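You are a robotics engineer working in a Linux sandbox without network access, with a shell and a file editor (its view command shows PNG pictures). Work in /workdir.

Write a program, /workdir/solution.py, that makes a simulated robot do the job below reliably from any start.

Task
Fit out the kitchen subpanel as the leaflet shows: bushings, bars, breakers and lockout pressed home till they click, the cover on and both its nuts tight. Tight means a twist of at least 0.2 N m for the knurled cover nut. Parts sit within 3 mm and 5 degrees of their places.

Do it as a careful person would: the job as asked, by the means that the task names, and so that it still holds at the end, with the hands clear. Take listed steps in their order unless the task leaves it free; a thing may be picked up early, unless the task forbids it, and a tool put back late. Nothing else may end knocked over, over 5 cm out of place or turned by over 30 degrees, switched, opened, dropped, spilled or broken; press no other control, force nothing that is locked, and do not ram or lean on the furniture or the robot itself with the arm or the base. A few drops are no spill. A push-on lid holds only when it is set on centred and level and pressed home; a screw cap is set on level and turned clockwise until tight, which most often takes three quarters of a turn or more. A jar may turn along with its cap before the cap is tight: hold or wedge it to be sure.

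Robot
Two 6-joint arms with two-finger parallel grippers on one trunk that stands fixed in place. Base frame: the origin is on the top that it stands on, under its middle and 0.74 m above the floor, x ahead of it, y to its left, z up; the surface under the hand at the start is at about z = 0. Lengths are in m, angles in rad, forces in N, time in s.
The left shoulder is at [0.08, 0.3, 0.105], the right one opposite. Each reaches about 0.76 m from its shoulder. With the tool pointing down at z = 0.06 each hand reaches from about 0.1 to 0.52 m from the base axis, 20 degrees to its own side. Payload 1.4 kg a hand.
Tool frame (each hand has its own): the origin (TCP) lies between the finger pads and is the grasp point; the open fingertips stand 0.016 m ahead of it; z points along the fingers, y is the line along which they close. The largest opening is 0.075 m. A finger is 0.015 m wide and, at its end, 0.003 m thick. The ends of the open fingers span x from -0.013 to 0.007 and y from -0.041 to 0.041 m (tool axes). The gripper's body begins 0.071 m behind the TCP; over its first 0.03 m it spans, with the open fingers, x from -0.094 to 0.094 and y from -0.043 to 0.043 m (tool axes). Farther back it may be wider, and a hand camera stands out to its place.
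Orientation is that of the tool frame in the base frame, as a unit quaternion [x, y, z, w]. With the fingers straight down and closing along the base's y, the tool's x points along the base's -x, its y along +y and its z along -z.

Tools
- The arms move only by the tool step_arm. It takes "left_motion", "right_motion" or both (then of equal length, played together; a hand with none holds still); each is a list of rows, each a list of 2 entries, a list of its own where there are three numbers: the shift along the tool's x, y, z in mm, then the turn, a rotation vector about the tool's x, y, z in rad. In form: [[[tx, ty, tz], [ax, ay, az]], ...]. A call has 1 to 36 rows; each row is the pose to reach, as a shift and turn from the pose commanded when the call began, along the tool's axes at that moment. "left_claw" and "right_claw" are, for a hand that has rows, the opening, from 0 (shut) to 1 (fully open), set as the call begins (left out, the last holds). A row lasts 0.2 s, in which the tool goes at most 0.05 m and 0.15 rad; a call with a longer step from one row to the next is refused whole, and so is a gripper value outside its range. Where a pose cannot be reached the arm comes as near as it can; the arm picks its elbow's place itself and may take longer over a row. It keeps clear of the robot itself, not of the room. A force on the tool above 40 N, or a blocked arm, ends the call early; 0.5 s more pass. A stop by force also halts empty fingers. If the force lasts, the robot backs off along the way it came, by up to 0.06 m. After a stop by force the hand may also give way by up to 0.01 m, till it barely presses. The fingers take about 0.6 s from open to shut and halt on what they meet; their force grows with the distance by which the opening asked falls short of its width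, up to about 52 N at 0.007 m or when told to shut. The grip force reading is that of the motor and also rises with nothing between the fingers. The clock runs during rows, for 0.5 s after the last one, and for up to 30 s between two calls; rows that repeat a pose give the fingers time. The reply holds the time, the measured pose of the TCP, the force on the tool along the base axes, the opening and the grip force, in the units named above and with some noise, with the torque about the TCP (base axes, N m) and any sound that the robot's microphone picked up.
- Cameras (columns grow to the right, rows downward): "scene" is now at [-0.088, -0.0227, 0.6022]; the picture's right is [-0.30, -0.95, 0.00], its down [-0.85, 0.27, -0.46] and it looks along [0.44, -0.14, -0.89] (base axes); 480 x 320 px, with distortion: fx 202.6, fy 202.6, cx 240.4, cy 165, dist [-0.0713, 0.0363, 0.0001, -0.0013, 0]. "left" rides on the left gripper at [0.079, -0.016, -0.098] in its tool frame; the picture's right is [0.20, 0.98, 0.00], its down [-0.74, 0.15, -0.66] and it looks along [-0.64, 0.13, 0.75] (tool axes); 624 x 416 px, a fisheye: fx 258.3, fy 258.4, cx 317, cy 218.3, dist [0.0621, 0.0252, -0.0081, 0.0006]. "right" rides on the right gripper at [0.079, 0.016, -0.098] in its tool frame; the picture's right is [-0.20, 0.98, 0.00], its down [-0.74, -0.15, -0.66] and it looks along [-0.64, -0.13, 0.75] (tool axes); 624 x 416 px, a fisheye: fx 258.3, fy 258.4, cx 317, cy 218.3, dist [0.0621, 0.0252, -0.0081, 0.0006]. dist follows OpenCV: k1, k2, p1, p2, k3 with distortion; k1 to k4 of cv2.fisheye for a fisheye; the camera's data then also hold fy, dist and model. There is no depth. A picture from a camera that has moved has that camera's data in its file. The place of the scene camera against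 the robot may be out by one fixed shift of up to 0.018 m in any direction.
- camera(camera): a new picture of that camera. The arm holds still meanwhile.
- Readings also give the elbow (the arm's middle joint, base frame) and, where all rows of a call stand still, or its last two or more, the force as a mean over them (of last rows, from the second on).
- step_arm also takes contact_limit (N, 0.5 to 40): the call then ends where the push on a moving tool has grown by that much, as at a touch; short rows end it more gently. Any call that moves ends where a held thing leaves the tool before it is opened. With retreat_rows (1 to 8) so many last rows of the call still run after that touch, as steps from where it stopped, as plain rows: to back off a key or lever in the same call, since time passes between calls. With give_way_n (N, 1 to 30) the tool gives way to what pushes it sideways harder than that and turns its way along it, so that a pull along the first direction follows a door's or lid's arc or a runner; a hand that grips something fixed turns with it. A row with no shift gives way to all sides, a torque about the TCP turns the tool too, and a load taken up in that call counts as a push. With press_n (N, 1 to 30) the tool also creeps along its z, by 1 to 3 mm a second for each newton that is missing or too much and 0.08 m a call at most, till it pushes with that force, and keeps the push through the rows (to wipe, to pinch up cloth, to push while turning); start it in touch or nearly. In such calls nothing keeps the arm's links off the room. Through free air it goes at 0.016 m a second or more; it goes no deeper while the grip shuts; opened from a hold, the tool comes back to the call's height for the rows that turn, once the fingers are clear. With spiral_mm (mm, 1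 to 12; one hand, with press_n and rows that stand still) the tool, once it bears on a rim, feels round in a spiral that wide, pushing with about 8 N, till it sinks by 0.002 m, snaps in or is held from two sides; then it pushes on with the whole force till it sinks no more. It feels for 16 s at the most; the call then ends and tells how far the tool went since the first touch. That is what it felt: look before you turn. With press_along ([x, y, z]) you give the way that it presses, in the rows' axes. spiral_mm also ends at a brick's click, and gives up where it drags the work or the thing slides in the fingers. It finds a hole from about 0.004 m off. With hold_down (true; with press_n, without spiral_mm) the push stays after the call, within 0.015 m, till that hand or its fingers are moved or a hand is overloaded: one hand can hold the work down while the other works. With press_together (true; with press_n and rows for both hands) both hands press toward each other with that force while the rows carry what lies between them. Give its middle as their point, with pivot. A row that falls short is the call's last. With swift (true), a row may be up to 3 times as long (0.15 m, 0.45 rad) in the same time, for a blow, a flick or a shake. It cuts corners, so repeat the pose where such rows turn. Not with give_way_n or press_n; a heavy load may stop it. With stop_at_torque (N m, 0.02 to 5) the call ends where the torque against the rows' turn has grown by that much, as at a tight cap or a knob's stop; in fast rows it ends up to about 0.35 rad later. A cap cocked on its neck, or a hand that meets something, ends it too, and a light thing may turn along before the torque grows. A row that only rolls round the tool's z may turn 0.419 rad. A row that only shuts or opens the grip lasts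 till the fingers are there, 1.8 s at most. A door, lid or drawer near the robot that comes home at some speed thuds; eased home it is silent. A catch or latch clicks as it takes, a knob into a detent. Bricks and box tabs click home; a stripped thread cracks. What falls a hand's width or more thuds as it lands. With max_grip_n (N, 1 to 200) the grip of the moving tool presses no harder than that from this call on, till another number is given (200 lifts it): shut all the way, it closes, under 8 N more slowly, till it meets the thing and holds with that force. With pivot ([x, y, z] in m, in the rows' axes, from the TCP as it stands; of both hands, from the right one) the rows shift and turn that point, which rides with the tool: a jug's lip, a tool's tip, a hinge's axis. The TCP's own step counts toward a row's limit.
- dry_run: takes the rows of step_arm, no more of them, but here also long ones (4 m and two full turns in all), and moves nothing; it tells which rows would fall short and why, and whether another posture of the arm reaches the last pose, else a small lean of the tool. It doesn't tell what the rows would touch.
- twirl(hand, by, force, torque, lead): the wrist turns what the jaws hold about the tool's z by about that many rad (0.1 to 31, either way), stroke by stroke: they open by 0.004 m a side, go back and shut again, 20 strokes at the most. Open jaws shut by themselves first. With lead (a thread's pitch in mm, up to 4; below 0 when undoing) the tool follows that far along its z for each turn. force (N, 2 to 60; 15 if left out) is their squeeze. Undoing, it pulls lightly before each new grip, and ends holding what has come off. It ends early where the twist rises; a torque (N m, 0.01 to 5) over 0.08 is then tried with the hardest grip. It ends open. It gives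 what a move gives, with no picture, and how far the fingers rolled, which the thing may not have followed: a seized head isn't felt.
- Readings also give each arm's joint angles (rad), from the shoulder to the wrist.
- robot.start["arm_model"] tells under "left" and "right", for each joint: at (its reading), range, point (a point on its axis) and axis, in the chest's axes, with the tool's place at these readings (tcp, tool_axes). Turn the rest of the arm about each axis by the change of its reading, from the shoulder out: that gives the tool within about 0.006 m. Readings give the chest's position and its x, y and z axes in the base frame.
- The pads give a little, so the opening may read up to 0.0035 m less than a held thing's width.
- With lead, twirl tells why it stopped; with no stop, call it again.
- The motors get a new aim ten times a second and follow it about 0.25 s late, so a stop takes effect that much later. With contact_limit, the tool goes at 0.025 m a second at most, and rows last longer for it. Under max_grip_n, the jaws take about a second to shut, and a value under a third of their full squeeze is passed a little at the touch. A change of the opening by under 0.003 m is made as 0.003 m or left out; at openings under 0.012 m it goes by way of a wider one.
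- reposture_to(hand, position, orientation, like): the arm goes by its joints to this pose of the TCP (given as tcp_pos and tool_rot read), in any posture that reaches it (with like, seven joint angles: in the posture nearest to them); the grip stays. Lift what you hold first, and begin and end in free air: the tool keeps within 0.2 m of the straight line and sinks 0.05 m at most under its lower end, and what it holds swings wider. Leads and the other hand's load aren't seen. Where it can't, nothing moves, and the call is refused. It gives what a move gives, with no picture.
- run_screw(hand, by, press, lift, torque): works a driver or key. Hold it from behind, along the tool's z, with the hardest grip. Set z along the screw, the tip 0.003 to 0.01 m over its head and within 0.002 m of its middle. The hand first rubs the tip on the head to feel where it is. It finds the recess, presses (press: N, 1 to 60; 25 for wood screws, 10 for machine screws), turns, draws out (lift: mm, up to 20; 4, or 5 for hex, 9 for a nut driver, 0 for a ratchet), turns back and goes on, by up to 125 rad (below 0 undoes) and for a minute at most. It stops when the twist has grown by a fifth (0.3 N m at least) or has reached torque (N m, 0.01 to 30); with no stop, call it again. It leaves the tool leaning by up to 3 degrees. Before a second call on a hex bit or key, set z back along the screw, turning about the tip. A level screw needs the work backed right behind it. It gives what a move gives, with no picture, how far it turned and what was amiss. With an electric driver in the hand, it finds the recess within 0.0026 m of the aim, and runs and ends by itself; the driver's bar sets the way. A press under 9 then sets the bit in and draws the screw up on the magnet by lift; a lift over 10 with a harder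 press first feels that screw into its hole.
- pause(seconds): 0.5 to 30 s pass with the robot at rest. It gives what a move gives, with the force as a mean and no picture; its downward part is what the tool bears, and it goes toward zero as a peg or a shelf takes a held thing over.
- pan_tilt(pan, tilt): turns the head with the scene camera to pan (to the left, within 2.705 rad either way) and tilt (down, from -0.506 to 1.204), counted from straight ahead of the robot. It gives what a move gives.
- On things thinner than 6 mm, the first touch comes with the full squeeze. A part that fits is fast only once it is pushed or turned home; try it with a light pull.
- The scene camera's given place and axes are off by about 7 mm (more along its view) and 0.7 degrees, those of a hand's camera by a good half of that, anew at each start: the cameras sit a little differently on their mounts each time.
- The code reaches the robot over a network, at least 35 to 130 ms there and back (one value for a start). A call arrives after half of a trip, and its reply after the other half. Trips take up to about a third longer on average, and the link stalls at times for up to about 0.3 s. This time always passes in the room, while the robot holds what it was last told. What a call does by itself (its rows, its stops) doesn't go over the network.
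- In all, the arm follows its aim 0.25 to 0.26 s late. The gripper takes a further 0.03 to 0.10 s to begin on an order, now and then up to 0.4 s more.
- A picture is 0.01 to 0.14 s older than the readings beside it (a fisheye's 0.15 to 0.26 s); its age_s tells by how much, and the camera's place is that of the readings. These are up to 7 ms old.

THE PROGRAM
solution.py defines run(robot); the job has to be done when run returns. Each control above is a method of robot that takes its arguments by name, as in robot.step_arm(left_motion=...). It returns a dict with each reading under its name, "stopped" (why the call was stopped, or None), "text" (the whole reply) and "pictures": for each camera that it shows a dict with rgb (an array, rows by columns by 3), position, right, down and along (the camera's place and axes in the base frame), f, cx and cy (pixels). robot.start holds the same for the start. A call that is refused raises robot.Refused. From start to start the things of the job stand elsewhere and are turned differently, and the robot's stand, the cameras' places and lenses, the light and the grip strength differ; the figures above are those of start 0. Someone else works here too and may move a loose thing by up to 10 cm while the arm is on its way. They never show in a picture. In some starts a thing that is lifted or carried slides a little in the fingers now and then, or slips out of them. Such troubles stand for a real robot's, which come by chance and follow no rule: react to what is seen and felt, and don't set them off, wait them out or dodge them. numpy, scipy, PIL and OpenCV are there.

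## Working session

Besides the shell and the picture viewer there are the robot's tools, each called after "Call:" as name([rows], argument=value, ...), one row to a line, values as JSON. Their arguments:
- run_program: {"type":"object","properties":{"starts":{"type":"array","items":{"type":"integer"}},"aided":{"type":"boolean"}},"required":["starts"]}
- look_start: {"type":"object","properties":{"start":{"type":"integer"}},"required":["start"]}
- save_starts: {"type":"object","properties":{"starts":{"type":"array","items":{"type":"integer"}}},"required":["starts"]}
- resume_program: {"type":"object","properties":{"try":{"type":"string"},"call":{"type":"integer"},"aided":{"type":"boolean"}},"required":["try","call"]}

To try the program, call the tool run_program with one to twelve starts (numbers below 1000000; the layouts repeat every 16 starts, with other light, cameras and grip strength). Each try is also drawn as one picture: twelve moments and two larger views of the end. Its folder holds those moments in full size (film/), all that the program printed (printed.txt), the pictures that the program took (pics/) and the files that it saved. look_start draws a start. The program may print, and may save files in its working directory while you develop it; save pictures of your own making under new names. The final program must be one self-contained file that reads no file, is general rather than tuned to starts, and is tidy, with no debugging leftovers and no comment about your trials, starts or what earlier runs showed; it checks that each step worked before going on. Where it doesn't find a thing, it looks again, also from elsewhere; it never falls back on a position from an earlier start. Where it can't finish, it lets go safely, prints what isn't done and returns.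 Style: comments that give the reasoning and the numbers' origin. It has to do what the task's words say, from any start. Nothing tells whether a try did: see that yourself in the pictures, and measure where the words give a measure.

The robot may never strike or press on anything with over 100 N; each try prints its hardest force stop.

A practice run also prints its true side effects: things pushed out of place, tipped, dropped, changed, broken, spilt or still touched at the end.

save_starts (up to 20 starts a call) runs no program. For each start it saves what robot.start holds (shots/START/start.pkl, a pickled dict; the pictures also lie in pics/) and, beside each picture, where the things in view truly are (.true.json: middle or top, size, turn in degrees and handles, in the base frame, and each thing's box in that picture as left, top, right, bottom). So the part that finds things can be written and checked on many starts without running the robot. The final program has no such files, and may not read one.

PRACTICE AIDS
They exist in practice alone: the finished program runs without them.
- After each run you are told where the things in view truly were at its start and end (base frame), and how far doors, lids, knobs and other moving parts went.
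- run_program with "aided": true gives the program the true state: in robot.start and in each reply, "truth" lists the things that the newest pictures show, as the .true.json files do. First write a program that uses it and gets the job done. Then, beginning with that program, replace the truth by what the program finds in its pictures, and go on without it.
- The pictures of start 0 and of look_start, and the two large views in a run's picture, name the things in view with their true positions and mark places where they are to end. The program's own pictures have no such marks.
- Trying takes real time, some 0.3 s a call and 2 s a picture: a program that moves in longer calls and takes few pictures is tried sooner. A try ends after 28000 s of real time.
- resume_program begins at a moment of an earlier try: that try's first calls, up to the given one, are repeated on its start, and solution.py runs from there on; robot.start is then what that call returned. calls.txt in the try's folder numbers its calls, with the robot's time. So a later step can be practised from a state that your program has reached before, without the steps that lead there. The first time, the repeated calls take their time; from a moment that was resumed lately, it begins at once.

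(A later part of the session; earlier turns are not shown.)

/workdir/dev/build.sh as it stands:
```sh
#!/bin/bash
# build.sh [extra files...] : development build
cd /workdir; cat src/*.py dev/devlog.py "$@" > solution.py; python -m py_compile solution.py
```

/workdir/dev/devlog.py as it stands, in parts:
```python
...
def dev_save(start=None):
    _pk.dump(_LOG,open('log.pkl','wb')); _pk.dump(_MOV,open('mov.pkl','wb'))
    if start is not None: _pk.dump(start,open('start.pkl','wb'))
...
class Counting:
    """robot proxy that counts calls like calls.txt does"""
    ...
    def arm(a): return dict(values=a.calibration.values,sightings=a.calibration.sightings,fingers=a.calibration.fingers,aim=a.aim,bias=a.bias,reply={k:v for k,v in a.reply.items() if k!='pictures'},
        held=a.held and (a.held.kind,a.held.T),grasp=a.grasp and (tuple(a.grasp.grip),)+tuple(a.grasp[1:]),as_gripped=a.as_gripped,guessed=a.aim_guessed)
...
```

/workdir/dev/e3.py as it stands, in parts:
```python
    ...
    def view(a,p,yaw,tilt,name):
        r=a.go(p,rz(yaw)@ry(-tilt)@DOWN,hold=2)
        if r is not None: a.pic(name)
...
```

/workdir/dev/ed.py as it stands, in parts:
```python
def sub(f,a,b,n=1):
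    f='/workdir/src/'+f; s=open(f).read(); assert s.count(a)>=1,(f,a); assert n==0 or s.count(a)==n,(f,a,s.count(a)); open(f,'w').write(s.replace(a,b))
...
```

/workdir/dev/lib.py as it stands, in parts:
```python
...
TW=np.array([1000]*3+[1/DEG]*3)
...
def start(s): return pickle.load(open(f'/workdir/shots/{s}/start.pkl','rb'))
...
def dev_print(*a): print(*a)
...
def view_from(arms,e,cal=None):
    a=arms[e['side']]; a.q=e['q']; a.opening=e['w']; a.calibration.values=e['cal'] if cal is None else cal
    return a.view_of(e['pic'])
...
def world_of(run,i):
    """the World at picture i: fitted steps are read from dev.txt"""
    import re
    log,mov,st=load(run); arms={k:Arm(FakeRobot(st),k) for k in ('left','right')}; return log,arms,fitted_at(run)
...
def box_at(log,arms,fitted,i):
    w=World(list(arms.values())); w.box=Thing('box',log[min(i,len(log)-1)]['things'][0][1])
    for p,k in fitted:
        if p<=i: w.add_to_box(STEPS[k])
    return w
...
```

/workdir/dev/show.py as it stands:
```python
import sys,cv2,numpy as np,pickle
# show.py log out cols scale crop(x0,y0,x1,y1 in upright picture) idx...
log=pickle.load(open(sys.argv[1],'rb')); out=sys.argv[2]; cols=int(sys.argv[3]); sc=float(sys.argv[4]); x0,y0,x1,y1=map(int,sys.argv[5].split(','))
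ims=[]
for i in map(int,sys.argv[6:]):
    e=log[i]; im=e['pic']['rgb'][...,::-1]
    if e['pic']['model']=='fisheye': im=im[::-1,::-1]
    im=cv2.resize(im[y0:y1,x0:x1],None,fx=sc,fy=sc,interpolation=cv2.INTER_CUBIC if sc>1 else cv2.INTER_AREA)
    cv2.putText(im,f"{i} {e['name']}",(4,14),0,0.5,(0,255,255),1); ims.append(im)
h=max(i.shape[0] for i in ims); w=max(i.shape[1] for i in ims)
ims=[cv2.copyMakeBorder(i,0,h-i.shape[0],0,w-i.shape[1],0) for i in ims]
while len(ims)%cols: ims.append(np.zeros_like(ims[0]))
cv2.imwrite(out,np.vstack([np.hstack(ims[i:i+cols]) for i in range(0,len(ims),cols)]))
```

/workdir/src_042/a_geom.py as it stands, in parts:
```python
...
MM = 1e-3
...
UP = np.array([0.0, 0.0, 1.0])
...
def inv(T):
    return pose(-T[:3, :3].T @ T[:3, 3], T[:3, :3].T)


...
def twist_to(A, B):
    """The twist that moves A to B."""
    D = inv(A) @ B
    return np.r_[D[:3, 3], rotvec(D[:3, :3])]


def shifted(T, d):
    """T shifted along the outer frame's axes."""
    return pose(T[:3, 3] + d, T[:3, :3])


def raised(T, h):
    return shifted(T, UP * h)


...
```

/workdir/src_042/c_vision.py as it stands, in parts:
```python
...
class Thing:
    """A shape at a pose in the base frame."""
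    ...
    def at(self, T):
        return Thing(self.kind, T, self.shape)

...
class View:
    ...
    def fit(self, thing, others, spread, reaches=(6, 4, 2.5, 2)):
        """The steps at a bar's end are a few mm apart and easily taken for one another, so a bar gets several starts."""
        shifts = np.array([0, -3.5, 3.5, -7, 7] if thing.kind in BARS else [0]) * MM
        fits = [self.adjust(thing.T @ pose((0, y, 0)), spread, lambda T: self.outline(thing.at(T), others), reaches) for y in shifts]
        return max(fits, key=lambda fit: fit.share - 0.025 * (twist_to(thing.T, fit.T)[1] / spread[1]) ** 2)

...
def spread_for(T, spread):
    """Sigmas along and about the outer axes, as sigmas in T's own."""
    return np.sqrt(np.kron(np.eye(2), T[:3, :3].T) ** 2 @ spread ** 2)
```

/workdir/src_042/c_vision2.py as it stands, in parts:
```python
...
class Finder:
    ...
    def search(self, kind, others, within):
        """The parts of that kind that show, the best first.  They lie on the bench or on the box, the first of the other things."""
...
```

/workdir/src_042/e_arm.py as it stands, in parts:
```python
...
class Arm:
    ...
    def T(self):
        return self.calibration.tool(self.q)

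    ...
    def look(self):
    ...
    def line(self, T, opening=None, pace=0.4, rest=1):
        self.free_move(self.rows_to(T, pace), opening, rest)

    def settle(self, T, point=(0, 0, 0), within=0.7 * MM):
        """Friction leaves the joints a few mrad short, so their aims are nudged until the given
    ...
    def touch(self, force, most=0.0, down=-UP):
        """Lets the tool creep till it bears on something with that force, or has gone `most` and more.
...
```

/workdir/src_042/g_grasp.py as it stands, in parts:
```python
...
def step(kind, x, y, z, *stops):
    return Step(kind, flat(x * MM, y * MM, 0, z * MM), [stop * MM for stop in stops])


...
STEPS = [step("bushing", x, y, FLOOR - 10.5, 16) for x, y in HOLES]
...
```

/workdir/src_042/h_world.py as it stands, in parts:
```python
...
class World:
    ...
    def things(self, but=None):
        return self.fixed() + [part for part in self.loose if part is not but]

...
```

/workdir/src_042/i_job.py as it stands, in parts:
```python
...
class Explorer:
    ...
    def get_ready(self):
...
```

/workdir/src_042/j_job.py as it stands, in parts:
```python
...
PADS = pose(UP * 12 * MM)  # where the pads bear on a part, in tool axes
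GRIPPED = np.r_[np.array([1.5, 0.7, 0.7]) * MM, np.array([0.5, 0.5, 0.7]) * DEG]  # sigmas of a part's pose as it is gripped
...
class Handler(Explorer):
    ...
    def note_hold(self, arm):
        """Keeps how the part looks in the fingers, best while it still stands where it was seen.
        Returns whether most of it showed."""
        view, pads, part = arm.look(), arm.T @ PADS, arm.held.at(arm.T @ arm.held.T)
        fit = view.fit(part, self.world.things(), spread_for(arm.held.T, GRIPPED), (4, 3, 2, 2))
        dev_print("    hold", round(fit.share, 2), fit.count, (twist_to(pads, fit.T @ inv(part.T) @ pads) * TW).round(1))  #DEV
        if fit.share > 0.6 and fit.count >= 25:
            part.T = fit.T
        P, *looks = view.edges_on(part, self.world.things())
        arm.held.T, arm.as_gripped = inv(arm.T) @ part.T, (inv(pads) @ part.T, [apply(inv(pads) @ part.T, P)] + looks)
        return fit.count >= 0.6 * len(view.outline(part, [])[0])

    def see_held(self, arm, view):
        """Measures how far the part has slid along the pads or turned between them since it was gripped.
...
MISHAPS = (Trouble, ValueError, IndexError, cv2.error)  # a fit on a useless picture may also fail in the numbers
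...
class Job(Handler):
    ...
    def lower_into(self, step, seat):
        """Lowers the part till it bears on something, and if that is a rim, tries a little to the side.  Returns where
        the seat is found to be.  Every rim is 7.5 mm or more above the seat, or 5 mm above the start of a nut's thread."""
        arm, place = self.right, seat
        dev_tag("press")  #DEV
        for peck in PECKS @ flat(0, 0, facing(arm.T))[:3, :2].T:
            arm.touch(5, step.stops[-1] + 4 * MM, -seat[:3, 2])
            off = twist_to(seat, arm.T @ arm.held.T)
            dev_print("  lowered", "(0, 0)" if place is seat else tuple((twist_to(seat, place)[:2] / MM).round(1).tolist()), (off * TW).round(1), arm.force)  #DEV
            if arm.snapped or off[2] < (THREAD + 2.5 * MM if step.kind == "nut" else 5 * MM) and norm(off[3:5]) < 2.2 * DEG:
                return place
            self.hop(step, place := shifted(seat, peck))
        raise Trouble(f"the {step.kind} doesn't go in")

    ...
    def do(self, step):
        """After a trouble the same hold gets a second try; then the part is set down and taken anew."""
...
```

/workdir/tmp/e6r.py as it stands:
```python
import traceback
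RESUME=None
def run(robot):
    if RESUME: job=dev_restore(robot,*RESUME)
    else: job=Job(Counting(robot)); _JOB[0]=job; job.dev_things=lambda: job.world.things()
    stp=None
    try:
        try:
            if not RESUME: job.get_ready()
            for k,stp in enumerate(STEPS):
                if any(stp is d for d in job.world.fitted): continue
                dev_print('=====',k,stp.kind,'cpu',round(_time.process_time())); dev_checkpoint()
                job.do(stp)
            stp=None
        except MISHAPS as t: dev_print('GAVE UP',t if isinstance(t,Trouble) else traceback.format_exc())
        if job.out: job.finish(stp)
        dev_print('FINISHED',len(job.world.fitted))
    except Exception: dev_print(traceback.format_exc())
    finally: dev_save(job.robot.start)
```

View /workdir/tmp/a.png

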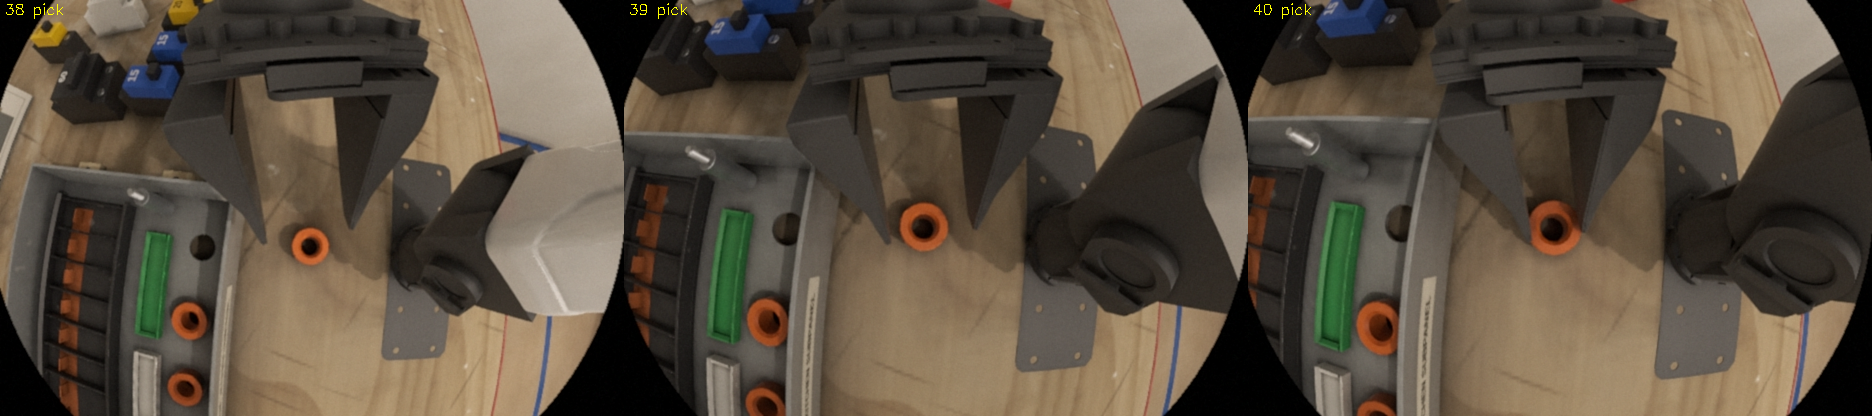

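View /workdir/tmp/b.png

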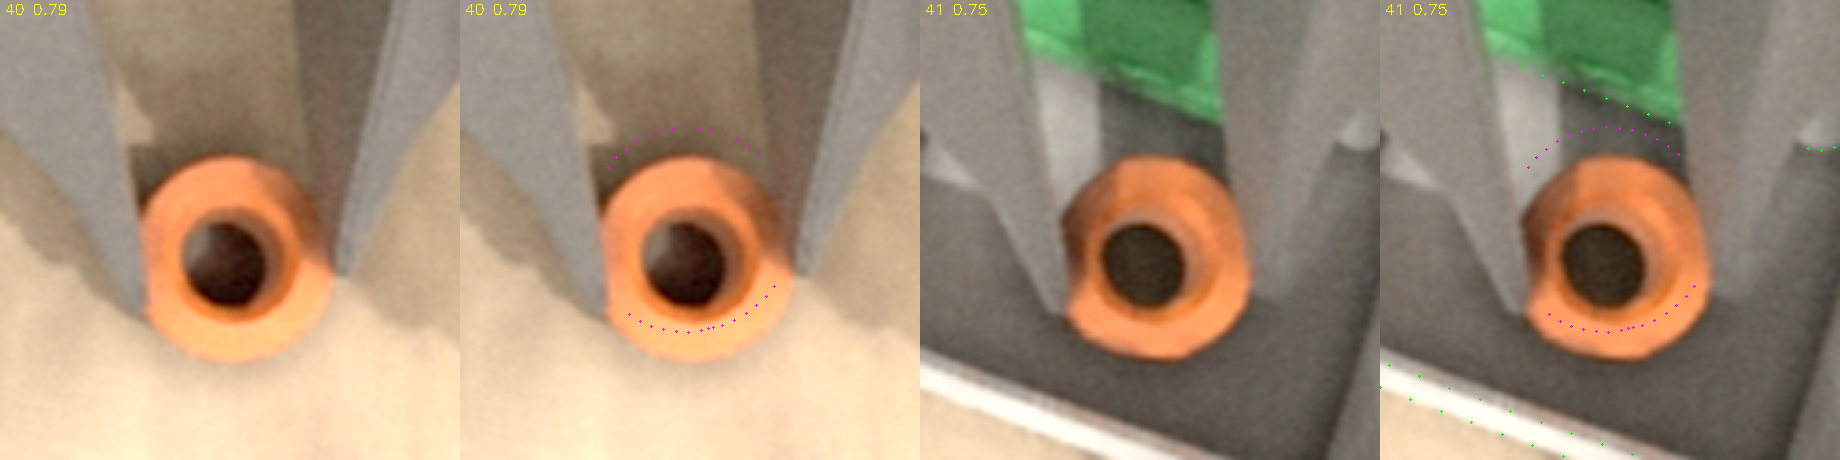

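```bash
cd /workdir/dev && cat > t123.py <<'E'
from lib import *
ims=[];names=[]; n=0
for d in sorted(glob.glob('/workdir/runs/0[234]*')):
    run=d.split('/')[-1]
    if int(run[:3]) not in (36,42,31): continue
    import re
    low=[int(m.group(1))-1 for l in open(d+'/dev.txt') if (m:=re.search(r' p(\d+) m\d+\]\s+hold ([\d.]+) (\d+)',l)) and float(m.group(2))<=0.6 and int(m.group(3))>=20]
    if not low: continue
    log,arms,fitted=world_of(run,0)
    for i in low:
        e=log[i]; v=view_from(arms,e); w=box_at(log,arms,fitted,i); things=[w.box]+[Thing(k,T) for k,T in e['things'][1:]]
        part=Thing(e['held'][0],e['T']@e['held'][1]); pads=e['T']@PADS
        fits=[v.fit(part.at(shifted(part.T,e['T'][:3,0]*s*MM)),things,spread_for(e['held'][1],GRIPPED),(4,3,2,2)) for s in (0,4,-4)]
        print(run,i,part.kind,*[f"| {f.share:.2f} {f.count} {(twist_to(pads,f.T@inv(part.T)@pads)*TW)[:3].round(1)}" for f in fits])
E
python t123.py
```

```text
031_start222 66 blue | 0.60 160 [-0.5 -0.2  0.3] | 0.18 164 [ 4.2 -0.3  0.2] | 0.15 151 [-4.4 -0.6  0.1]
031_start223 81 blue | 0.60 162 [-0.2  0.1  0.4] | 0.20 165 [3.8 0.1 0.1] | 0.15 154 [-5.   0.3 -0.1]
031_start223 91 yellow | 0.58 155 [0.8 0.4 0.3] | 0.59 155 [0.8 0.4 0.3] | 0.32 154 [-0.3  0.4  0.1]
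031_start223 97 yellow | 0.57 157 [-0.4  0.2  1. ] | 0.15 169 [3.8 0.2 0.2] | 0.55 154 [-0.6  0.5 -0.1]
031_start223 119 nut | 0.60 53 [-0.4 -0.1 -0.3] | 0.06 58 [4.3 0.1 0.1] | 0.62 53 [-0.6 -0.1  0.1]
031_start224 102 nut | 0.41 48 [ 0.6 -0.   0.5] | 0.30 49 [ 2.5 -0.3 -0.9] | 0.52 43 [-2.9  0.1  0.4]
031_start225 43 neutral | 0.48 106 [-1.3  1.1  0. ] | 0.46 103 [3.4 0.9 0.1] | 0.57 103 [-3.5  1.3  0.1]
031_start225 141 nut | 0.56 51 [-0.1  0.2 -0. ] | 0.04 54 [4.3 0.2 0.1] | 0.59 52 [-0.4  0.1  0.3]
031_start225 146 nut | 0.34 54 [-1.  -0.4 -0.7] | 0.25 59 [ 4.  -0.5 -0.2] | 0.42 51 [-2.9  0.1  0.4]
031_start226 46 neutral | 0.58 98 [ 0.2 -0.2 -0.2] | 0.48 112 [ 4.  -0.4 -0.5] | 0.45 87 [-3.9  0.1  0.1]
031_start226 101 yellow | 0.59 139 [0.2 0.  1. ] | 0.60 146 [0.2 0.1 1.1] | 0.31 151 [-3.3 -0.9  0.1]
031_start227 129 nut | 0.60 56 [-0.3 -0.3  0.1] | 0.12 59 [ 4.2 -0.2  0. ] | 0.66 56 [-0.7 -0.2  0.7]
031_start228 124 nut | 0.59 58 [ 0.1  0.1 -0.2] | 0.08 60 [ 3.8 -0.7 -0. ] | 0.66 58 [-0.3  0.1  0.3]
031_start230 37 neutral | 0.58 90 [-0.3 -0.4 -0.1] | 0.51 100 [ 5.3  0.  -0.1] | 0.71 87 [-3.1 -0.4 -0.1]
031_start231 75 yellow | 0.60 156 [-0.4  0.   0.4] | 0.21 158 [3.6 0.1 0. ] | 0.61 156 [-0.5  0.   0.6]
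031_start231 85 blue | 0.59 159 [-0.6  0.3  0.3] | 0.21 162 [ 2.8  0.9 -0.2] | 0.58 159 [-0.7  0.2  0.6]
031_start231 110 nut | 0.60 52 [-0.5 -0.3 -0.2] | 0.09 56 [ 3.5  0.2 -0. ] | 0.63 53 [-1.  -0.1  0.4]
031_start231 117 nut | 0.46 59 [-1.  -0.1  0.2] | 0.28 63 [ 3.9 -0.   0.1] | 0.73 57 [-2.7  0.3 -0.1]
031_start231 122 nut | 0.60 53 [ 0.1 -0.2 -0.2] | 0.11 57 [ 3.7 -0.3 -0.1] | 0.64 54 [-0.2 -0.2  0.2]
031_start231 134 nut | 0.46 38 [ 1.3 -0.2  0.8] | 0.41 38 [ 2.5 -0.3 -0.7] | 0.11 34 [-2.6 -0.   0.8]
031_start231 139 nut | 0.57 52 [-0.5 -0.2 -0.2] | 0.12 56 [4.1 0.1 0. ] | 0.70 50 [-1.1  0.   0.5]
031_start232 63 neutral | 0.44 104 [ 1.  -1.  -0.1] | 0.42 112 [ 3.9 -1.1 -0.8] | 0.52 86 [-2.8 -0.4 -0.5]
031_start232 114 blue | 0.60 159 [-0.   0.1  0.2] | 0.22 167 [ 3.7  0.  -0.1] | 0.15 155 [-4.  -0.1  0. ]
031_start232 129 yellow | 0.59 176 [ 1.9 -0.2  0.1] | 0.57 176 [ 2.1 -0.1  0.1] | 0.26 185 [-3.  -1.5 -0.8]
031_start232 138 yellow | 0.59 164 [ 0.5 -0.1  0. ] | 0.21 167 [4.1 0.3 0. ] | 0.62 160 [ 0.1 -0.   0.5]
036_start233 108 nut | 0.60 55 [ 0.4  0.  -0.1] | 0.63 55 [ 0.8 -0.  -0.6] | 0.03 54 [-3.4  0.2  0.1]
036_start234 66 yellow | 0.55 153 [ 0.6 -0.   1. ] | 0.54 153 [0.7 0.  0.7] | 0.22 155 [-4.2 -1.5 -0.2]
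036_start234 71 blue | 0.56 156 [0.5 0.1 0.4] | 0.49 158 [ 0.7  0.2 -0.2] | 0.11 148 [-4.4 -0.4 -0. ]
036_start234 115 nut | 0.59 56 [-0.9 -0.6  0.3] | 0.13 57 [ 3.9 -0.1 -0. ] | 0.63 56 [-1.3 -0.6  0.7]
036_start235 105 nut | 0.43 56 [ 0.4 -0.3  0.1] | 0.32 59 [ 3.  -0.4 -0.6] | 0.57 52 [-2.4 -0.2  0. ]
036_start236 81 yellow | 0.56 147 [2.8 0.3 0.5] | 0.57 148 [2.7 0.3 0.5] | 0.17 150 [-4.9 -1.   0.1]
036_start237 81 neutral | 0.46 87 [ 0.7 -0.   0. ] | 0.66 89 [ 4.3  0.  -0.2] | 0.48 79 [-4.7 -0.  -0.1]
036_start241 48 neutral | 0.54 51 [-0.3 -0.9 -0.3] | 0.58 51 [ 4.4 -1.3 -0.1] | 0.51 54 [-4.  -0.6 -0.1]
036_start241 49 neutral | 0.52 100 [ 0.5 -0.9  0.1] | 0.34 104 [ 4.4 -0.8  0.1] | 0.82 86 [-5.6 -0.5  1. ]
036_start242 84 yellow | 0.56 168 [1.  0.2 0.5] | 0.55 169 [1.  0.1 0.5] | 0.20 172 [-2.1 -0.3  0. ]
036_start242 89 yellow | 0.60 172 [1.1 0.6 0.4] | 0.61 171 [1.  0.5 0.6] | 0.27 181 [-4.9 -1.3 -0.5]
036_start243 45 neutral | 0.59 84 [ 2.8 -0.2  0.1] | 0.59 84 [ 2.8 -0.2  0.1] | 0.69 81 [-4.1 -0.2  0.9]
036_start243 92 blue | 0.58 165 [0.4 0.1 0.7] | 0.61 171 [0.4 0.2 0.5] | 0.27 150 [-2.4 -0.6  0.3]
036_start243 117 nut | 0.59 45 [-0.9 -0.  -1. ] | 0.28 52 [ 2.8  0.1 -0.9] | 0.42 45 [-2.2  0.1  1. ]
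042_start247 56 main | 0.30 215 [ 0.4 -0.4 -0.1] | 0.26 216 [ 3.7 -0.2 -0.2] | 0.66 215 [-3.  -0.2 -1.3]
042_start248 40 bushing | 0.21 29 [-1.2 -0.5 -0.6] | 0.91 32 [4.  0.3 1.5] | 0.17 29 [-2.4  0.   0.8]
042_start250 107 nut | 0.60 57 [ 0.8 -0.3  0.1] | 0.65 57 [ 1.2 -0.5 -0.4] | 0.15 55 [-4.5  0.1 -0.2]
042_start251 113 nut | 0.55 44 [-0.8 -0.  -0.5] | 0.17 49 [ 3.2  1.1 -0.7] | 0.09 35 [-4.1  0.  -0.1]
042_start253 115 nut | 0.43 47 [0.5 0.1 0.3] | 0.37 49 [ 2.3  0.2 -1.2] | 0.54 47 [-2.3 -0.   0.6]
042_start255 58 main | 0.31 222 [ 0.8 -0.1 -0. ] | 0.20 221 [ 4.5 -0.4 -0.1] | 0.81 217 [-2.5  0.1 -0.6]
042_start257 100 main | 0.46 55 [0.7 0.1 0.7] | 0.46 55 [ 3.2 -0.  -1. ] | 0.27 56 [-4.9  0.  -0.9]
042_start257 101 main | 0.37 84 [1.  0.2 0.5] | 0.31 91 [ 2.4  0.1 -0.5] | 0.33 84 [-4.7  0.1 -0.9]
042_start258 50 ground | 0.60 110 [-0.4  0.2  0.4] | 0.31 114 [ 3.4 -0.2  0.2] | 0.62 107 [ 0.1  0.4 -1.2]
```

```bash
cd /workdir/dev && cat > /tmp/p1.py <<'E'
from ed import *
sub('j_job.py','''        fit = view.fit(part, self.world.things(), spread_for(arm.held.T, GRIPPED), (4, 3, 2, 2))
''','''        fits = [view.fit(part.at(shifted(part.T, arm.T[:3, 0] * along)), self.world.things(), spread_for(arm.held.T, GRIPPED), (4, 3, 2, 2))
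                for along in (0, 4 * MM, -4 * MM)]  # shutting may have pushed it along the pads
        fit = max(fits, key=lambda fit: fit.share + 0.1 * (fit is fits[0]))
''',1)
sub('j_job.py','''            arm.touch(5, step.stops[-1] + 4 * MM, -seat[:3, 2])
''','''            arm.touch(5, step.stops[-1] + 4 * MM, -seat[:3, 2])
            if step.kind == "main":  # held by its sides, it tips between the pads if one end is on the rail's lip
                self.see_held(arm, arm.look())
''',1)
E
PYTHONPATH=. python /tmp/p1.py; N=200 python sum.py 042_start257 200 408 | grep -v "ckpt\|box 0\|note right stopped in row . (right hand): the force on the tool changed" | cut -c1-150 | tail -22;  python show.py ../runs/042_start257/log.pkl ../tmp/a.png 3 1 0,0,624,416 36 37 38 39 44 45
```

```text
[249s p33 m78] gripped 27.6 29 [ 0.4 -0.7 -0. ] [ 1.5 -2. -0.1]
[249s p34 m78] hold 0.97 46 [ 0.2 -0.3 -0.1 0.1 -0.2 -0. ]
[256s p35 m80] held 460 0.82 [ 0.1 -0.2 0.3] 0.83 [ 0.4 -0.6 1. ] 27.6
[256s p35 m80] align bushing 16 [-0. 1.2 3.2 1.2 0.3 0.4]
[266s p35 m88] lowered (0, 0) [ 0.6 -0.5 0.4 -0.2 -0. 0.2] [-3.6 -0.6 -1.9]
[272s p36 m92] check 0.8 73 [ 0.3 -0.6 -0.3 0.3 0.5 0. ]
[272s p36 m92] DONE bushing in place 1
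[272s p36 m92] ===== 3 bushing cpu 78
[272s p36 m92] rake right [ 0.128 -0.345 -0. ] [-0.76 1.45 -2.13 0.01 0.39 0.88] [ 0.001 -0.002 0.018] 0 [-0. -0.09 -0. ] 0.4303058030053327
[305s p37 m93] see blue -0.32 0.96 31 0.31 [ 1.7 -4.4 -0.8 -0.5 0.1 -4.2]
[316s p38 m100] rake on [ 0.3 0.8 -15.1] [-1.1 1.1 -0.7]
[320s p39 m101] raked [ -3.4 -73.6 -15. ] [-0.9 4.9 4. ]
[325s p41 m103] see bushing -0.45 0.0 73 0.2 [0. 0. 0. 0. 0. 0.]
[325s p41 m103] new bushing [ 0.111 -0.376 -0. ] 0 up [-0. 0. 1.] -0.0
[325s p41 m103] TROUBLE no bushing is within reach
[343s p43 m105] new bushing [ 0.112 -0.375 -0.001] 0 up [-0. -0. 1.] -1.4
[343s p43 m105] rake right [ 0.112 -0.375 -0.001] [-0.79 1.35 -2.06 -0.02 0.22 0.86] [ 0.001 -0.002 0.018] 0 [-0. -0.06 -0. ] 1.1477859553720169
[381s p45 m113] rake on [ 0.7 2.5 -12.5] [ 1.8 -2.8 -0.7]
[384s p46 m114] raked [ -3.1 -47.4 -12.2] [-1. 3.7 3.8]
[397s p49 m117] pick right bushing 76 [-1. -0.4 0.4 0. 0. 0. ] z 0.6 cost 0.5 lean 0.1 0.0 play 8.0 0
[399s p50 m118] pick right bushing 22 [1. 0.9 1.5 0. 0. 0. ] z 2.1 cost 0.5 lean 0.1 0.0 play 8.0 0
[408s p50 m124] bench 0.8 [ 0.5 -1.2 2.6]
```

View /workdir/tmp/a.png

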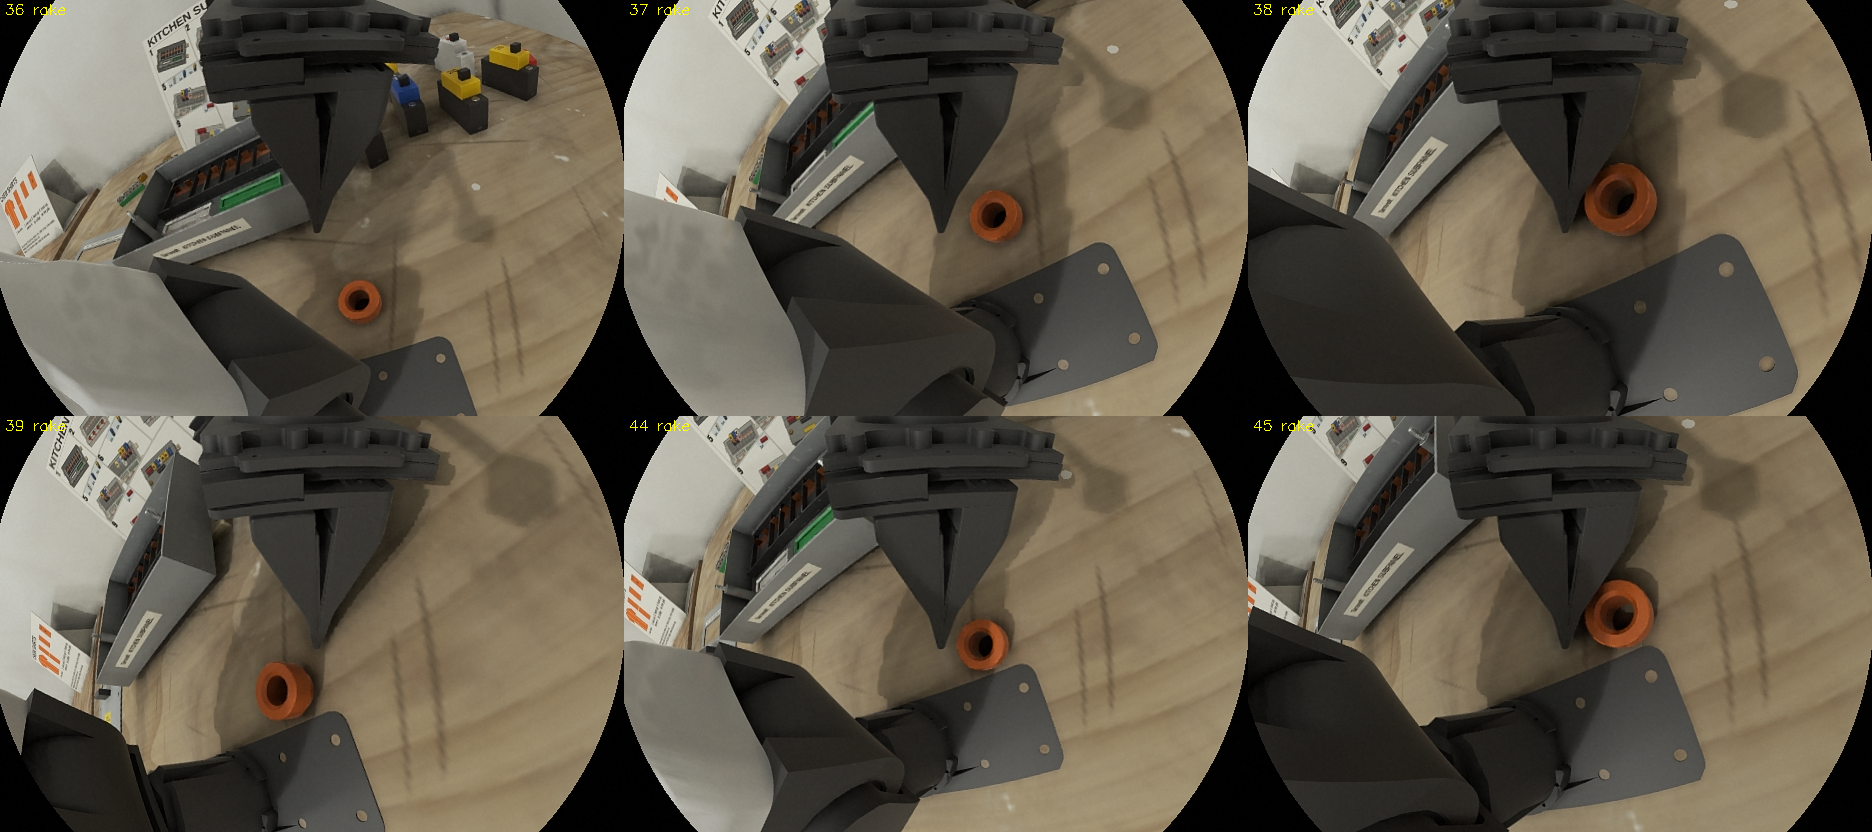

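```bash
cd /workdir && cat dev/e16.py; cat dev/exp.sh; for s in 257 246 250; do grep -A1 "===== 6" runs/042_start$s/dev.txt; done
```

```text
import traceback
RESUME=None
ATTEMPTS=3
def run(robot):
    job=Job(Counting(robot)); _JOB[0]=job; job.dev_things=lambda: job.world.things()
    rng=np.random.default_rng(int(abs(robot.start['left_tcp_pos'][0]*1e5+robot.start['right_tcp_pos'][1]*1e6))%1000)
    end,low=job.see_bar_end,job.press_bar_in
    def see_bar_end(seat):
        arm=job.right; e=float(rng.choice([-10,-5,0,5,10])); dev_print('XX hold error',e); shift=pose((0,e*MM,0))
        arm.held.T, arm.as_gripped = arm.held.T @ shift, (arm.as_gripped[0] @ shift, arm.as_gripped[1])
        end(seat)
    def lower_into(step,seat):
        arm=job.right; e=float(rng.choice([-4,-3,-2,2,3,4])); dev_print('XX seat error',e); seat=seat@pose((0,e*MM,0))
        T=raised(seat@inv(arm.held.T),step.stops[-1]); arm.line(T,rest=0); arm.settle(T,arm.held.T[:3,3],0.5*MM)
        return low(step,seat)
    job.see_bar_end,job.press_bar_in=see_bar_end,lower_into
    try:
        job.get_ready()
        for k in (4,5):
            stp=STEPS[k]; dev_print('=====',k,stp.kind)
            try: job.do(stp)
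            except MISHAPS as t:
                dev_print('GAVE UP',t if isinstance(t,Trouble) else traceback.format_exc()); break
    except Exception: dev_print(traceback.format_exc())
    finally: dev_save(job.robot.start)
#!/bin/bash
# exp.sh eNN [run call] : experiment build
cd /workdir; if [ -n "$2" ]; then sed "s/^RESUME=None/RESUME=('$2',$3)/" dev/$1.py > tmp/e6r.py; else cp dev/$1.py tmp/e6r.py; fi; dev/build.sh tmp/e6r.py
[587s p71 m220] ===== 6 main cpu 171
[587s p71 m220]   ckpt 291 
[448s p54 m200] ===== 6 main cpu 73
[448s p54 m200]   ckpt 254 
[540s p64 m214] ===== 6 main cpu 106
[540s p64 m214]   ckpt 278 
```

```bash
cd /workdir && cat > dev/e17.py <<'E'
import traceback
RESUME=None
ATTEMPTS=3
def run(robot):
    job=Job(Counting(robot)); _JOB[0]=job; job.dev_things=lambda: job.world.things()
    rng=np.random.default_rng(int(abs(robot.start['left_tcp_pos'][0]*1e5+robot.start['right_tcp_pos'][1]*1e6))%1000)
    low=job.lower_into
    def lower_into(step,seat):
        arm=job.right; e=[(-2.5,0),(2.5,0),(-3.5,0),(3.5,0),(-2,0),(0,2.3),(0,-2.3),(-2.5,1.5)][rng.integers(8)]; dev_print('XX seat error',e); seat=shifted(seat,np.r_[e,0]*MM)
        T=raised(seat@inv(arm.held.T),step.stops[-1]); arm.line(T,rest=0); arm.settle(T,arm.held.T[:3,3],0.5*MM)
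        return low(step,seat)
    job.lower_into=lower_into
    try:
        job.get_ready()
        for k in (6,7):
            stp=STEPS[k]; dev_print('=====',k,stp.kind)
            try: job.do(stp)
            except MISHAPS as t:
                dev_print('GAVE UP',t if isinstance(t,Trouble) else traceback.format_exc()); break
    except Exception: dev_print(traceback.format_exc())
    finally: dev_save(job.robot.start)
E
dev/exp.sh e17
```

```text
(no output)
```

Call:
run_program(starts=[257,246,250,248,255,247])

```text
start 257: the program ran to its end; ended at 295 s after 156 calls; force stops 0; side effects: none; picture: runs/043_start257/film.png
truly, at the start (base frame, m): subpanel cover middle [0.309, 0.168, 0.015], turned -99.0 degrees; cable bushing middle [0.132, -0.349, 0.011], turned -78.0 degrees; cable bushing middle [0.258, -0.471, 0.011], turned -60.0 degrees; cable bushing middle [0.174, -0.457, 0.011], turned -54.0 degrees; cable bushing middle [0.147, -0.527, 0.011], turned -93.0 degrees; white neutral bar middle [0.551, 0.0, 0.011], turned -91.0 degrees; green ground bar middle [0.516, 0.121, 0.011], turned -68.0 degrees; wide main breaker middle [0.429, -0.396, 0.034], turned -102.0 degrees; yellow topped breaker middle [0.31, -0.532, 0.034], turned -92.0 degrees; blue topped breaker middle [0.32, -0.402, 0.034], turned -79.0 degrees; white topped breaker middle [0.428, -0.597, 0.034], turned -86.0 degrees; yellow topped breaker middle [0.437, -0.485, 0.034], turned -92.0 degrees; yellow topped breaker middle [0.331, -0.624, 0.034], turned -77.0 degrees; blue topped breaker middle [0.344, -0.474, 0.034], turned -97.0 degrees; knurled cover nut middle [0.591, 0.021, 0.007], turned -58.0 degrees; knurled cover nut middle [0.58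, 0.113, 0.007], turned -110.0 degrees
truly, at the end (base frame, m): subpanel cover middle [0.309, 0.168, 0.015], turned -99.0 degrees; cable bushing middle [0.258, -0.471, 0.011], turned -60.0 degrees; cable bushing middle [0.174, -0.457, 0.011], turned -54.0 degrees; cable bushing middle [0.147, -0.527, 0.011], turned -93.0 degrees; white neutral bar middle [0.551, 0.0, 0.011], turned -91.0 degrees; green ground bar middle [0.516, 0.121, 0.011], turned -68.0 degrees; wide main breaker middle [0.375, -0.116, 0.054], turned -90.0 degrees; yellow topped breaker middle [0.31, -0.532, 0.034], turned -92.0 degrees; blue topped breaker middle [0.32, -0.402, 0.034], turned -79.0 degrees; white topped breaker middle [0.428, -0.597, 0.034], turned -86.0 degrees; yellow topped breaker middle [0.375, -0.158, 0.054], turned -90.0 degrees; yellow topped breaker middle [0.331, -0.624, 0.034], turned -77.0 degrees; blue topped breaker middle [0.343, -0.48, 0.034], turned -107.0 degrees; knurled cover nut middle [0.591, 0.021, 0.007], turned -58.0 degrees; knurled cover nut middle [0.58, 0.113, 0.007], turned -110.0 degrees; handle lockout middle [0.371, -0.696, 0.01], turned -25.0 degrees

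start 246: the program ran to its end; ended at 235 s after 164 calls; force stops 0; side effects: none; picture: runs/043_start246/film.png
truly, at the start (base frame, m): subpanel cover middle [0.214, -0.046, 0.015], turned -114.0 degrees; cable bushing middle [0.225, -0.486, 0.011], turned -91.0 degrees; cable bushing middle [0.181, -0.55, 0.011], turned -91.0 degrees; cable bushing middle [0.144, -0.624, 0.011], turned -125.0 degrees; cable bushing middle [0.222, -0.72, 0.011], turned -72.0 degrees; white neutral bar middle [0.537, -0.105, 0.011], turned -87.0 degrees; green ground bar middle [0.424, 0.114, 0.011], turned -73.0 degrees; wide main breaker middle [0.425, -0.501, 0.034], turned -102.0 degrees; yellow topped breaker middle [0.327, -0.629, 0.034], turned -87.0 degrees; blue topped breaker middle [0.321, -0.517, 0.034], turned -89.0 degrees; white topped breaker middle [0.423, -0.717, 0.034], turned -101.0 degrees; yellow topped breaker middle [0.424, -0.614, 0.034], turned -97.0 degrees; yellow topped breaker middle [0.316, -0.683, 0.034], turned -91.0 degrees; blue topped breaker middle [0.332, -0.567, 0.034], turned -88.0 degrees; knurled cover nut middle [0.456, -0.164, 0.007], turned -78.0 degrees; knurled cover nut middle [0.596, -0.024, 0.007], turned -129.0 degrees
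truly, at the end (base frame, m): subpanel cover middle [0.214, -0.046, 0.015], turned -114.0 degrees; cable bushing middle [0.225, -0.486, 0.011], turned -91.0 degrees; cable bushing middle [0.181, -0.55, 0.011], turned -91.0 degrees; cable bushing middle [0.144, -0.624, 0.011], turned -125.0 degrees; cable bushing middle [0.222, -0.72, 0.011], turned -72.0 degrees; white neutral bar middle [0.537, -0.105, 0.011], turned -87.0 degrees; green ground bar middle [0.424, 0.114, 0.011], turned -73.0 degrees; wide main breaker middle [0.375, -0.216, 0.054], turned -89.0 degrees; yellow topped breaker middle [0.375, -0.258, 0.054], turned -91.0 degrees; blue topped breaker middle [0.321, -0.517, 0.034], turned -89.0 degrees; white topped breaker middle [0.423, -0.717, 0.034], turned -101.0 degrees; yellow topped breaker middle [0.424, -0.614, 0.034], turned -97.0 degrees; yellow topped breaker middle [0.316, -0.683, 0.034], turned -91.0 degrees; blue topped breaker middle [0.332, -0.567, 0.034], turned -88.0 degrees; knurled cover nut middle [0.456, -0.164, 0.007], turned -78.0 degrees; knurled cover nut middle [0.596, -0.024, 0.007], turned -129.0 degrees

start 250: the program ran to its end; ended at 198 s after 107 calls; force stops 0; side effects: none; picture: runs/043_start250/film.png
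truly, at the start (base frame, m): subpanel cover middle [0.265, 0.205, 0.015], turned -73.0 degrees; cable bushing middle [0.175, -0.31, 0.011], turned -88.0 degrees; cable bushing middle [0.139, -0.417, 0.011], turned -79.0 degrees; cable bushing middle [0.121, -0.491, 0.011], turned -89.0 degrees; cable bushing middle [0.244, -0.533, 0.011], turned -53.0 degrees; white neutral bar middle [0.442, 0.103, 0.011], turned -70.0 degrees; green ground bar middle [0.464, 0.2, 0.011], turned -91.0 degrees; wide main breaker middle [0.378, -0.351, 0.034], turned -98.0 degrees; yellow topped breaker middle [0.261, -0.469, 0.034], turned -95.0 degrees; blue topped breaker middle [0.271, -0.355, 0.034], turned -92.0 degrees; white topped breaker middle [0.457, -0.513, 0.034], turned -96.0 degrees; yellow topped breaker middle [0.401, -0.429, 0.034], turned -87.0 degrees; yellow topped breaker middle [0.34, -0.55, 0.034], turned -87.0 degrees; blue topped breaker middle [0.259, -0.398, 0.034], turned -89.0 degrees; knurled cover nut middle [0.4, -0.019, 0.007], turned -101.0 degrees; knurled cover nut middle [0.549, 0.175, 0.007], turned -118.0 degrees
truly, at the end (base frame, m): subpanel cover middle [0.265, 0.205, 0.015], turned -73.0 degrees; cable bushing middle [0.175, -0.31, 0.011], turned -88.0 degrees; cable bushing middle [0.139, -0.417, 0.011], turned -79.0 degrees; cable bushing middle [0.121, -0.491, 0.011], turned -89.0 degrees; cable bushing middle [0.244, -0.533, 0.011], turned -53.0 degrees; white neutral bar middle [0.442, 0.103, 0.011], turned -70.0 degrees; green ground bar middle [0.464, 0.2, 0.011], turned -91.0 degrees; wide main breaker middle [0.325, -0.066, 0.054], turned -90.0 degrees; yellow topped breaker middle [0.261, -0.469, 0.034], turned -95.0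 degrees; blue topped breaker middle [0.271, -0.355, 0.034], turned -92.0 degrees; white topped breaker middle [0.457, -0.513, 0.034], turned -96.0 degrees; yellow topped breaker middle [0.325, -0.108, 0.054], turned -90.0 degrees; yellow topped breaker middle [0.34, -0.55, 0.034], turned -87.0 degrees; blue topped breaker middle [0.259, -0.398, 0.034], turned -89.0 degrees; knurled cover nut middle [0.4, -0.019, 0.007], turned -101.0 degrees; knurled cover nut middle [0.549, 0.175, 0.007], turned -118.0 degrees

start 248: the program ran to its end; ended at 199 s after 113 calls; force stops 0; side effects: none; picture: runs/043_start248/film.png
truly, at the start (base frame, m): subpanel cover middle [0.274, 0.17, 0.015], turned -100.0 degrees; cable bushing middle [0.333, -0.38, 0.011], turned -69.0 degrees; cable bushing middle [0.166, -0.358, 0.011], turned -105.0 degrees; cable bushing middle [0.238, -0.46, 0.011], turned -80.0 degrees; cable bushing middle [0.209, -0.567, 0.011], turned -98.0 degrees; white neutral bar middle [0.511, 0.04, 0.011], turned -89.0 degrees; green ground bar middle [0.565, 0.031, 0.011], turned -120.0 degrees; wide main breaker middle [0.428, -0.432, 0.034], turned -84.0 degrees; yellow topped breaker middle [0.323, -0.527, 0.034], turned -86.0 degrees; blue topped breaker middle [0.334, -0.427, 0.034], turned -91.0 degrees; white topped breaker middle [0.457, -0.56, 0.034], turned -81.0 degrees; yellow topped breaker middle [0.53, -0.509, 0.034], turned -95.0 degrees; yellow topped breaker middle [0.337, -0.639, 0.034], turned -105.0 degrees; blue topped breaker middle [0.319, -0.472, 0.034], turned -89.0 degrees; knurled cover nut middle [0.506, -0.057, 0.007], turned -76.0 degrees; knurled cover nut middle [0.599, 0.125, 0.007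], turned -76.0 degrees
truly, at the end (base frame, m): subpanel cover middle [0.274, 0.17, 0.015], turned -100.0 degrees; cable bushing middle [0.333, -0.38, 0.011], turned -69.0 degrees; cable bushing middle [0.166, -0.358, 0.011], turned -105.0 degrees; cable bushing middle [0.238, -0.46, 0.011], turned -80.0 degrees; cable bushing middle [0.209, -0.567, 0.011], turned -98.0 degrees; white neutral bar middle [0.511, 0.04, 0.011], turned -89.0 degrees; green ground bar middle [0.565, 0.031, 0.011], turned -120.0 degrees; wide main breaker middle [0.375, -0.116, 0.054], turned -90.0 degrees; yellow topped breaker middle [0.323, -0.527, 0.034], turned -86.0 degrees; blue topped breaker middle [0.334, -0.427, 0.034], turned -91.0 degrees; white topped breaker middle [0.457, -0.56, 0.034], turned -81.0 degrees; yellow topped breaker middle [0.53, -0.509, 0.034], turned -95.0 degrees; yellow topped breaker middle [0.375, -0.158, 0.054], turned -90.0 degrees; blue topped breaker middle [0.319, -0.472, 0.034], turned -89.0 degrees; knurled cover nut middle [0.506, -0.057, 0.007], turned -76.0 degrees; knurled cover nut middle [0.599, 0.125, 0.007], turned -76.0 degrees

start 255: the program ran to its end; ended at 181 s after 100 calls; force stops 0; side effects: none; picture: runs/043_start255/film.png
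truly, at the start (base frame, m): subpanel cover middle [0.318, 0.161, 0.015], turned -78.0 degrees; cable bushing middle [0.143, -0.36, 0.011], turned -103.0 degrees; cable bushing middle [0.153, -0.461, 0.011], turned -69.0 degrees; cable bushing middle [0.233, -0.448, 0.011], turned -88.0 degrees; cable bushing middle [0.223, -0.611, 0.011], turned -104.0 degrees; white neutral bar middle [0.525, 0.014, 0.011], turned -116.0 degrees; green ground bar middle [0.475, 0.071, 0.011], turned -92.0 degrees; wide main breaker middle [0.428, -0.409, 0.034], turned -70.0 degrees; yellow topped breaker middle [0.334, -0.532, 0.034], turned -82.0 degrees; blue topped breaker middle [0.311, -0.395, 0.034], turned -99.0 degrees; white topped breaker middle [0.502, -0.579, 0.034], turned -94.0 degrees; yellow topped breaker middle [0.452, -0.532, 0.034], turned -89.0 degrees; yellow topped breaker middle [0.338, -0.636, 0.034], turned -72.0 degrees; blue topped breaker middle [0.323, -0.478, 0.034], turned -91.0 degrees; knurled cover nut middle [0.443, -0.093, 0.007], turned -86.0 degrees; knurled cover nut middle [0.602, 0.071, 0.007], turned -116.0 degrees
truly, at the end (base frame, m): subpanel cover middle [0.318, 0.161, 0.015], turned -78.0 degrees; cable bushing middle [0.143, -0.36, 0.011], turned -103.0 degrees; cable bushing middle [0.153, -0.461, 0.011], turned -69.0 degrees; cable bushing middle [0.233, -0.448, 0.011], turned -88.0 degrees; cable bushing middle [0.223, -0.611, 0.011], turned -104.0 degrees; white neutral bar middle [0.525, 0.014, 0.011], turned -116.0 degrees; green ground bar middle [0.475, 0.071, 0.011], turned -92.0 degrees; wide main breaker middle [0.375, -0.116, 0.054], turned -90.0 degrees; yellow topped breaker middle [0.375, -0.158, 0.054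], turned -90.0 degrees; blue topped breaker middle [0.311, -0.395, 0.034], turned -99.0 degrees; white topped breaker middle [0.502, -0.579, 0.034], turned -94.0 degrees; yellow topped breaker middle [0.452, -0.532, 0.034], turned -89.0 degrees; yellow topped breaker middle [0.338, -0.636, 0.034], turned -72.0 degrees; blue topped breaker middle [0.323, -0.478, 0.034], turned -91.0 degrees; knurled cover nut middle [0.602, 0.071, 0.007], turned -116.0 degrees; handle lockout middle [0.184, -0.521, 0.01], turned 27.0 degrees

start 247: the program ran to its end; ended at 204 s after 129 calls; force stops 0; side effects: none; picture: runs/043_start247/film.png
truly, at the start (base frame, m): subpanel cover middle [0.287, 0.161, 0.015], turned -79.0 degrees; cable bushing middle [0.187, -0.324, 0.011], turned -74.0 degrees; cable bushing middle [0.144, -0.463, 0.011], turned -127.0 degrees; cable bushing middle [0.209, -0.536, 0.011], turned -109.0 degrees; cable bushing middle [0.146, -0.598, 0.011], turned -80.0 degrees; white neutral bar middle [0.459, 0.027, 0.011], turned -112.0 degrees; green ground bar middle [0.537, 0.121, 0.011], turned -69.0 degrees; wide main breaker middle [0.453, -0.392, 0.034], turned -79.0 degrees; yellow topped breaker middle [0.336, -0.531, 0.034], turned -101.0 degrees; blue topped breaker middle [0.328, -0.377, 0.034], turned -58.0 degrees; white topped breaker middle [0.455, -0.598, 0.034], turned -87.0 degrees; yellow topped breaker middle [0.47, -0.458, 0.034], turned -87.0 degrees; yellow topped breaker middle [0.433, -0.53, 0.034], turned -83.0 degrees; blue topped breaker middle [0.376, -0.47, 0.034], turned -95.0 degrees; knurled cover nut middle [0.595, -0.028, 0.007], turned -122.0 degrees; knurled cover nut middle [0.572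, 0.05, 0.007], turned -102.0 degrees
truly, at the end (base frame, m): subpanel cover middle [0.287, 0.161, 0.015], turned -79.0 degrees; cable bushing middle [0.187, -0.324, 0.011], turned -74.0 degrees; cable bushing middle [0.144, -0.463, 0.011], turned -127.0 degrees; cable bushing middle [0.209, -0.536, 0.011], turned -109.0 degrees; cable bushing middle [0.146, -0.598, 0.011], turned -80.0 degrees; white neutral bar middle [0.459, 0.027, 0.011], turned -112.0 degrees; green ground bar middle [0.537, 0.121, 0.011], turned -69.0 degrees; wide main breaker middle [0.375, -0.116, 0.054], turned -90.0 degrees; yellow topped breaker middle [0.375, -0.158, 0.054], turned -90.0 degrees; blue topped breaker middle [0.328, -0.377, 0.034], turned -58.0 degrees; white topped breaker middle [0.455, -0.598, 0.034], turned -87.0 degrees; yellow topped breaker middle [0.47, -0.458, 0.034], turned -87.0 degrees; yellow topped breaker middle [0.433, -0.53, 0.034], turned -83.0 degrees; blue topped breaker middle [0.376, -0.47, 0.034], turned -95.0 degrees; knurled cover nut middle [0.595, -0.028, 0.007], turned -122.0 degrees; knurled cover nut middle [0.572, 0.05, 0.007], turned -102.0 degrees
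```

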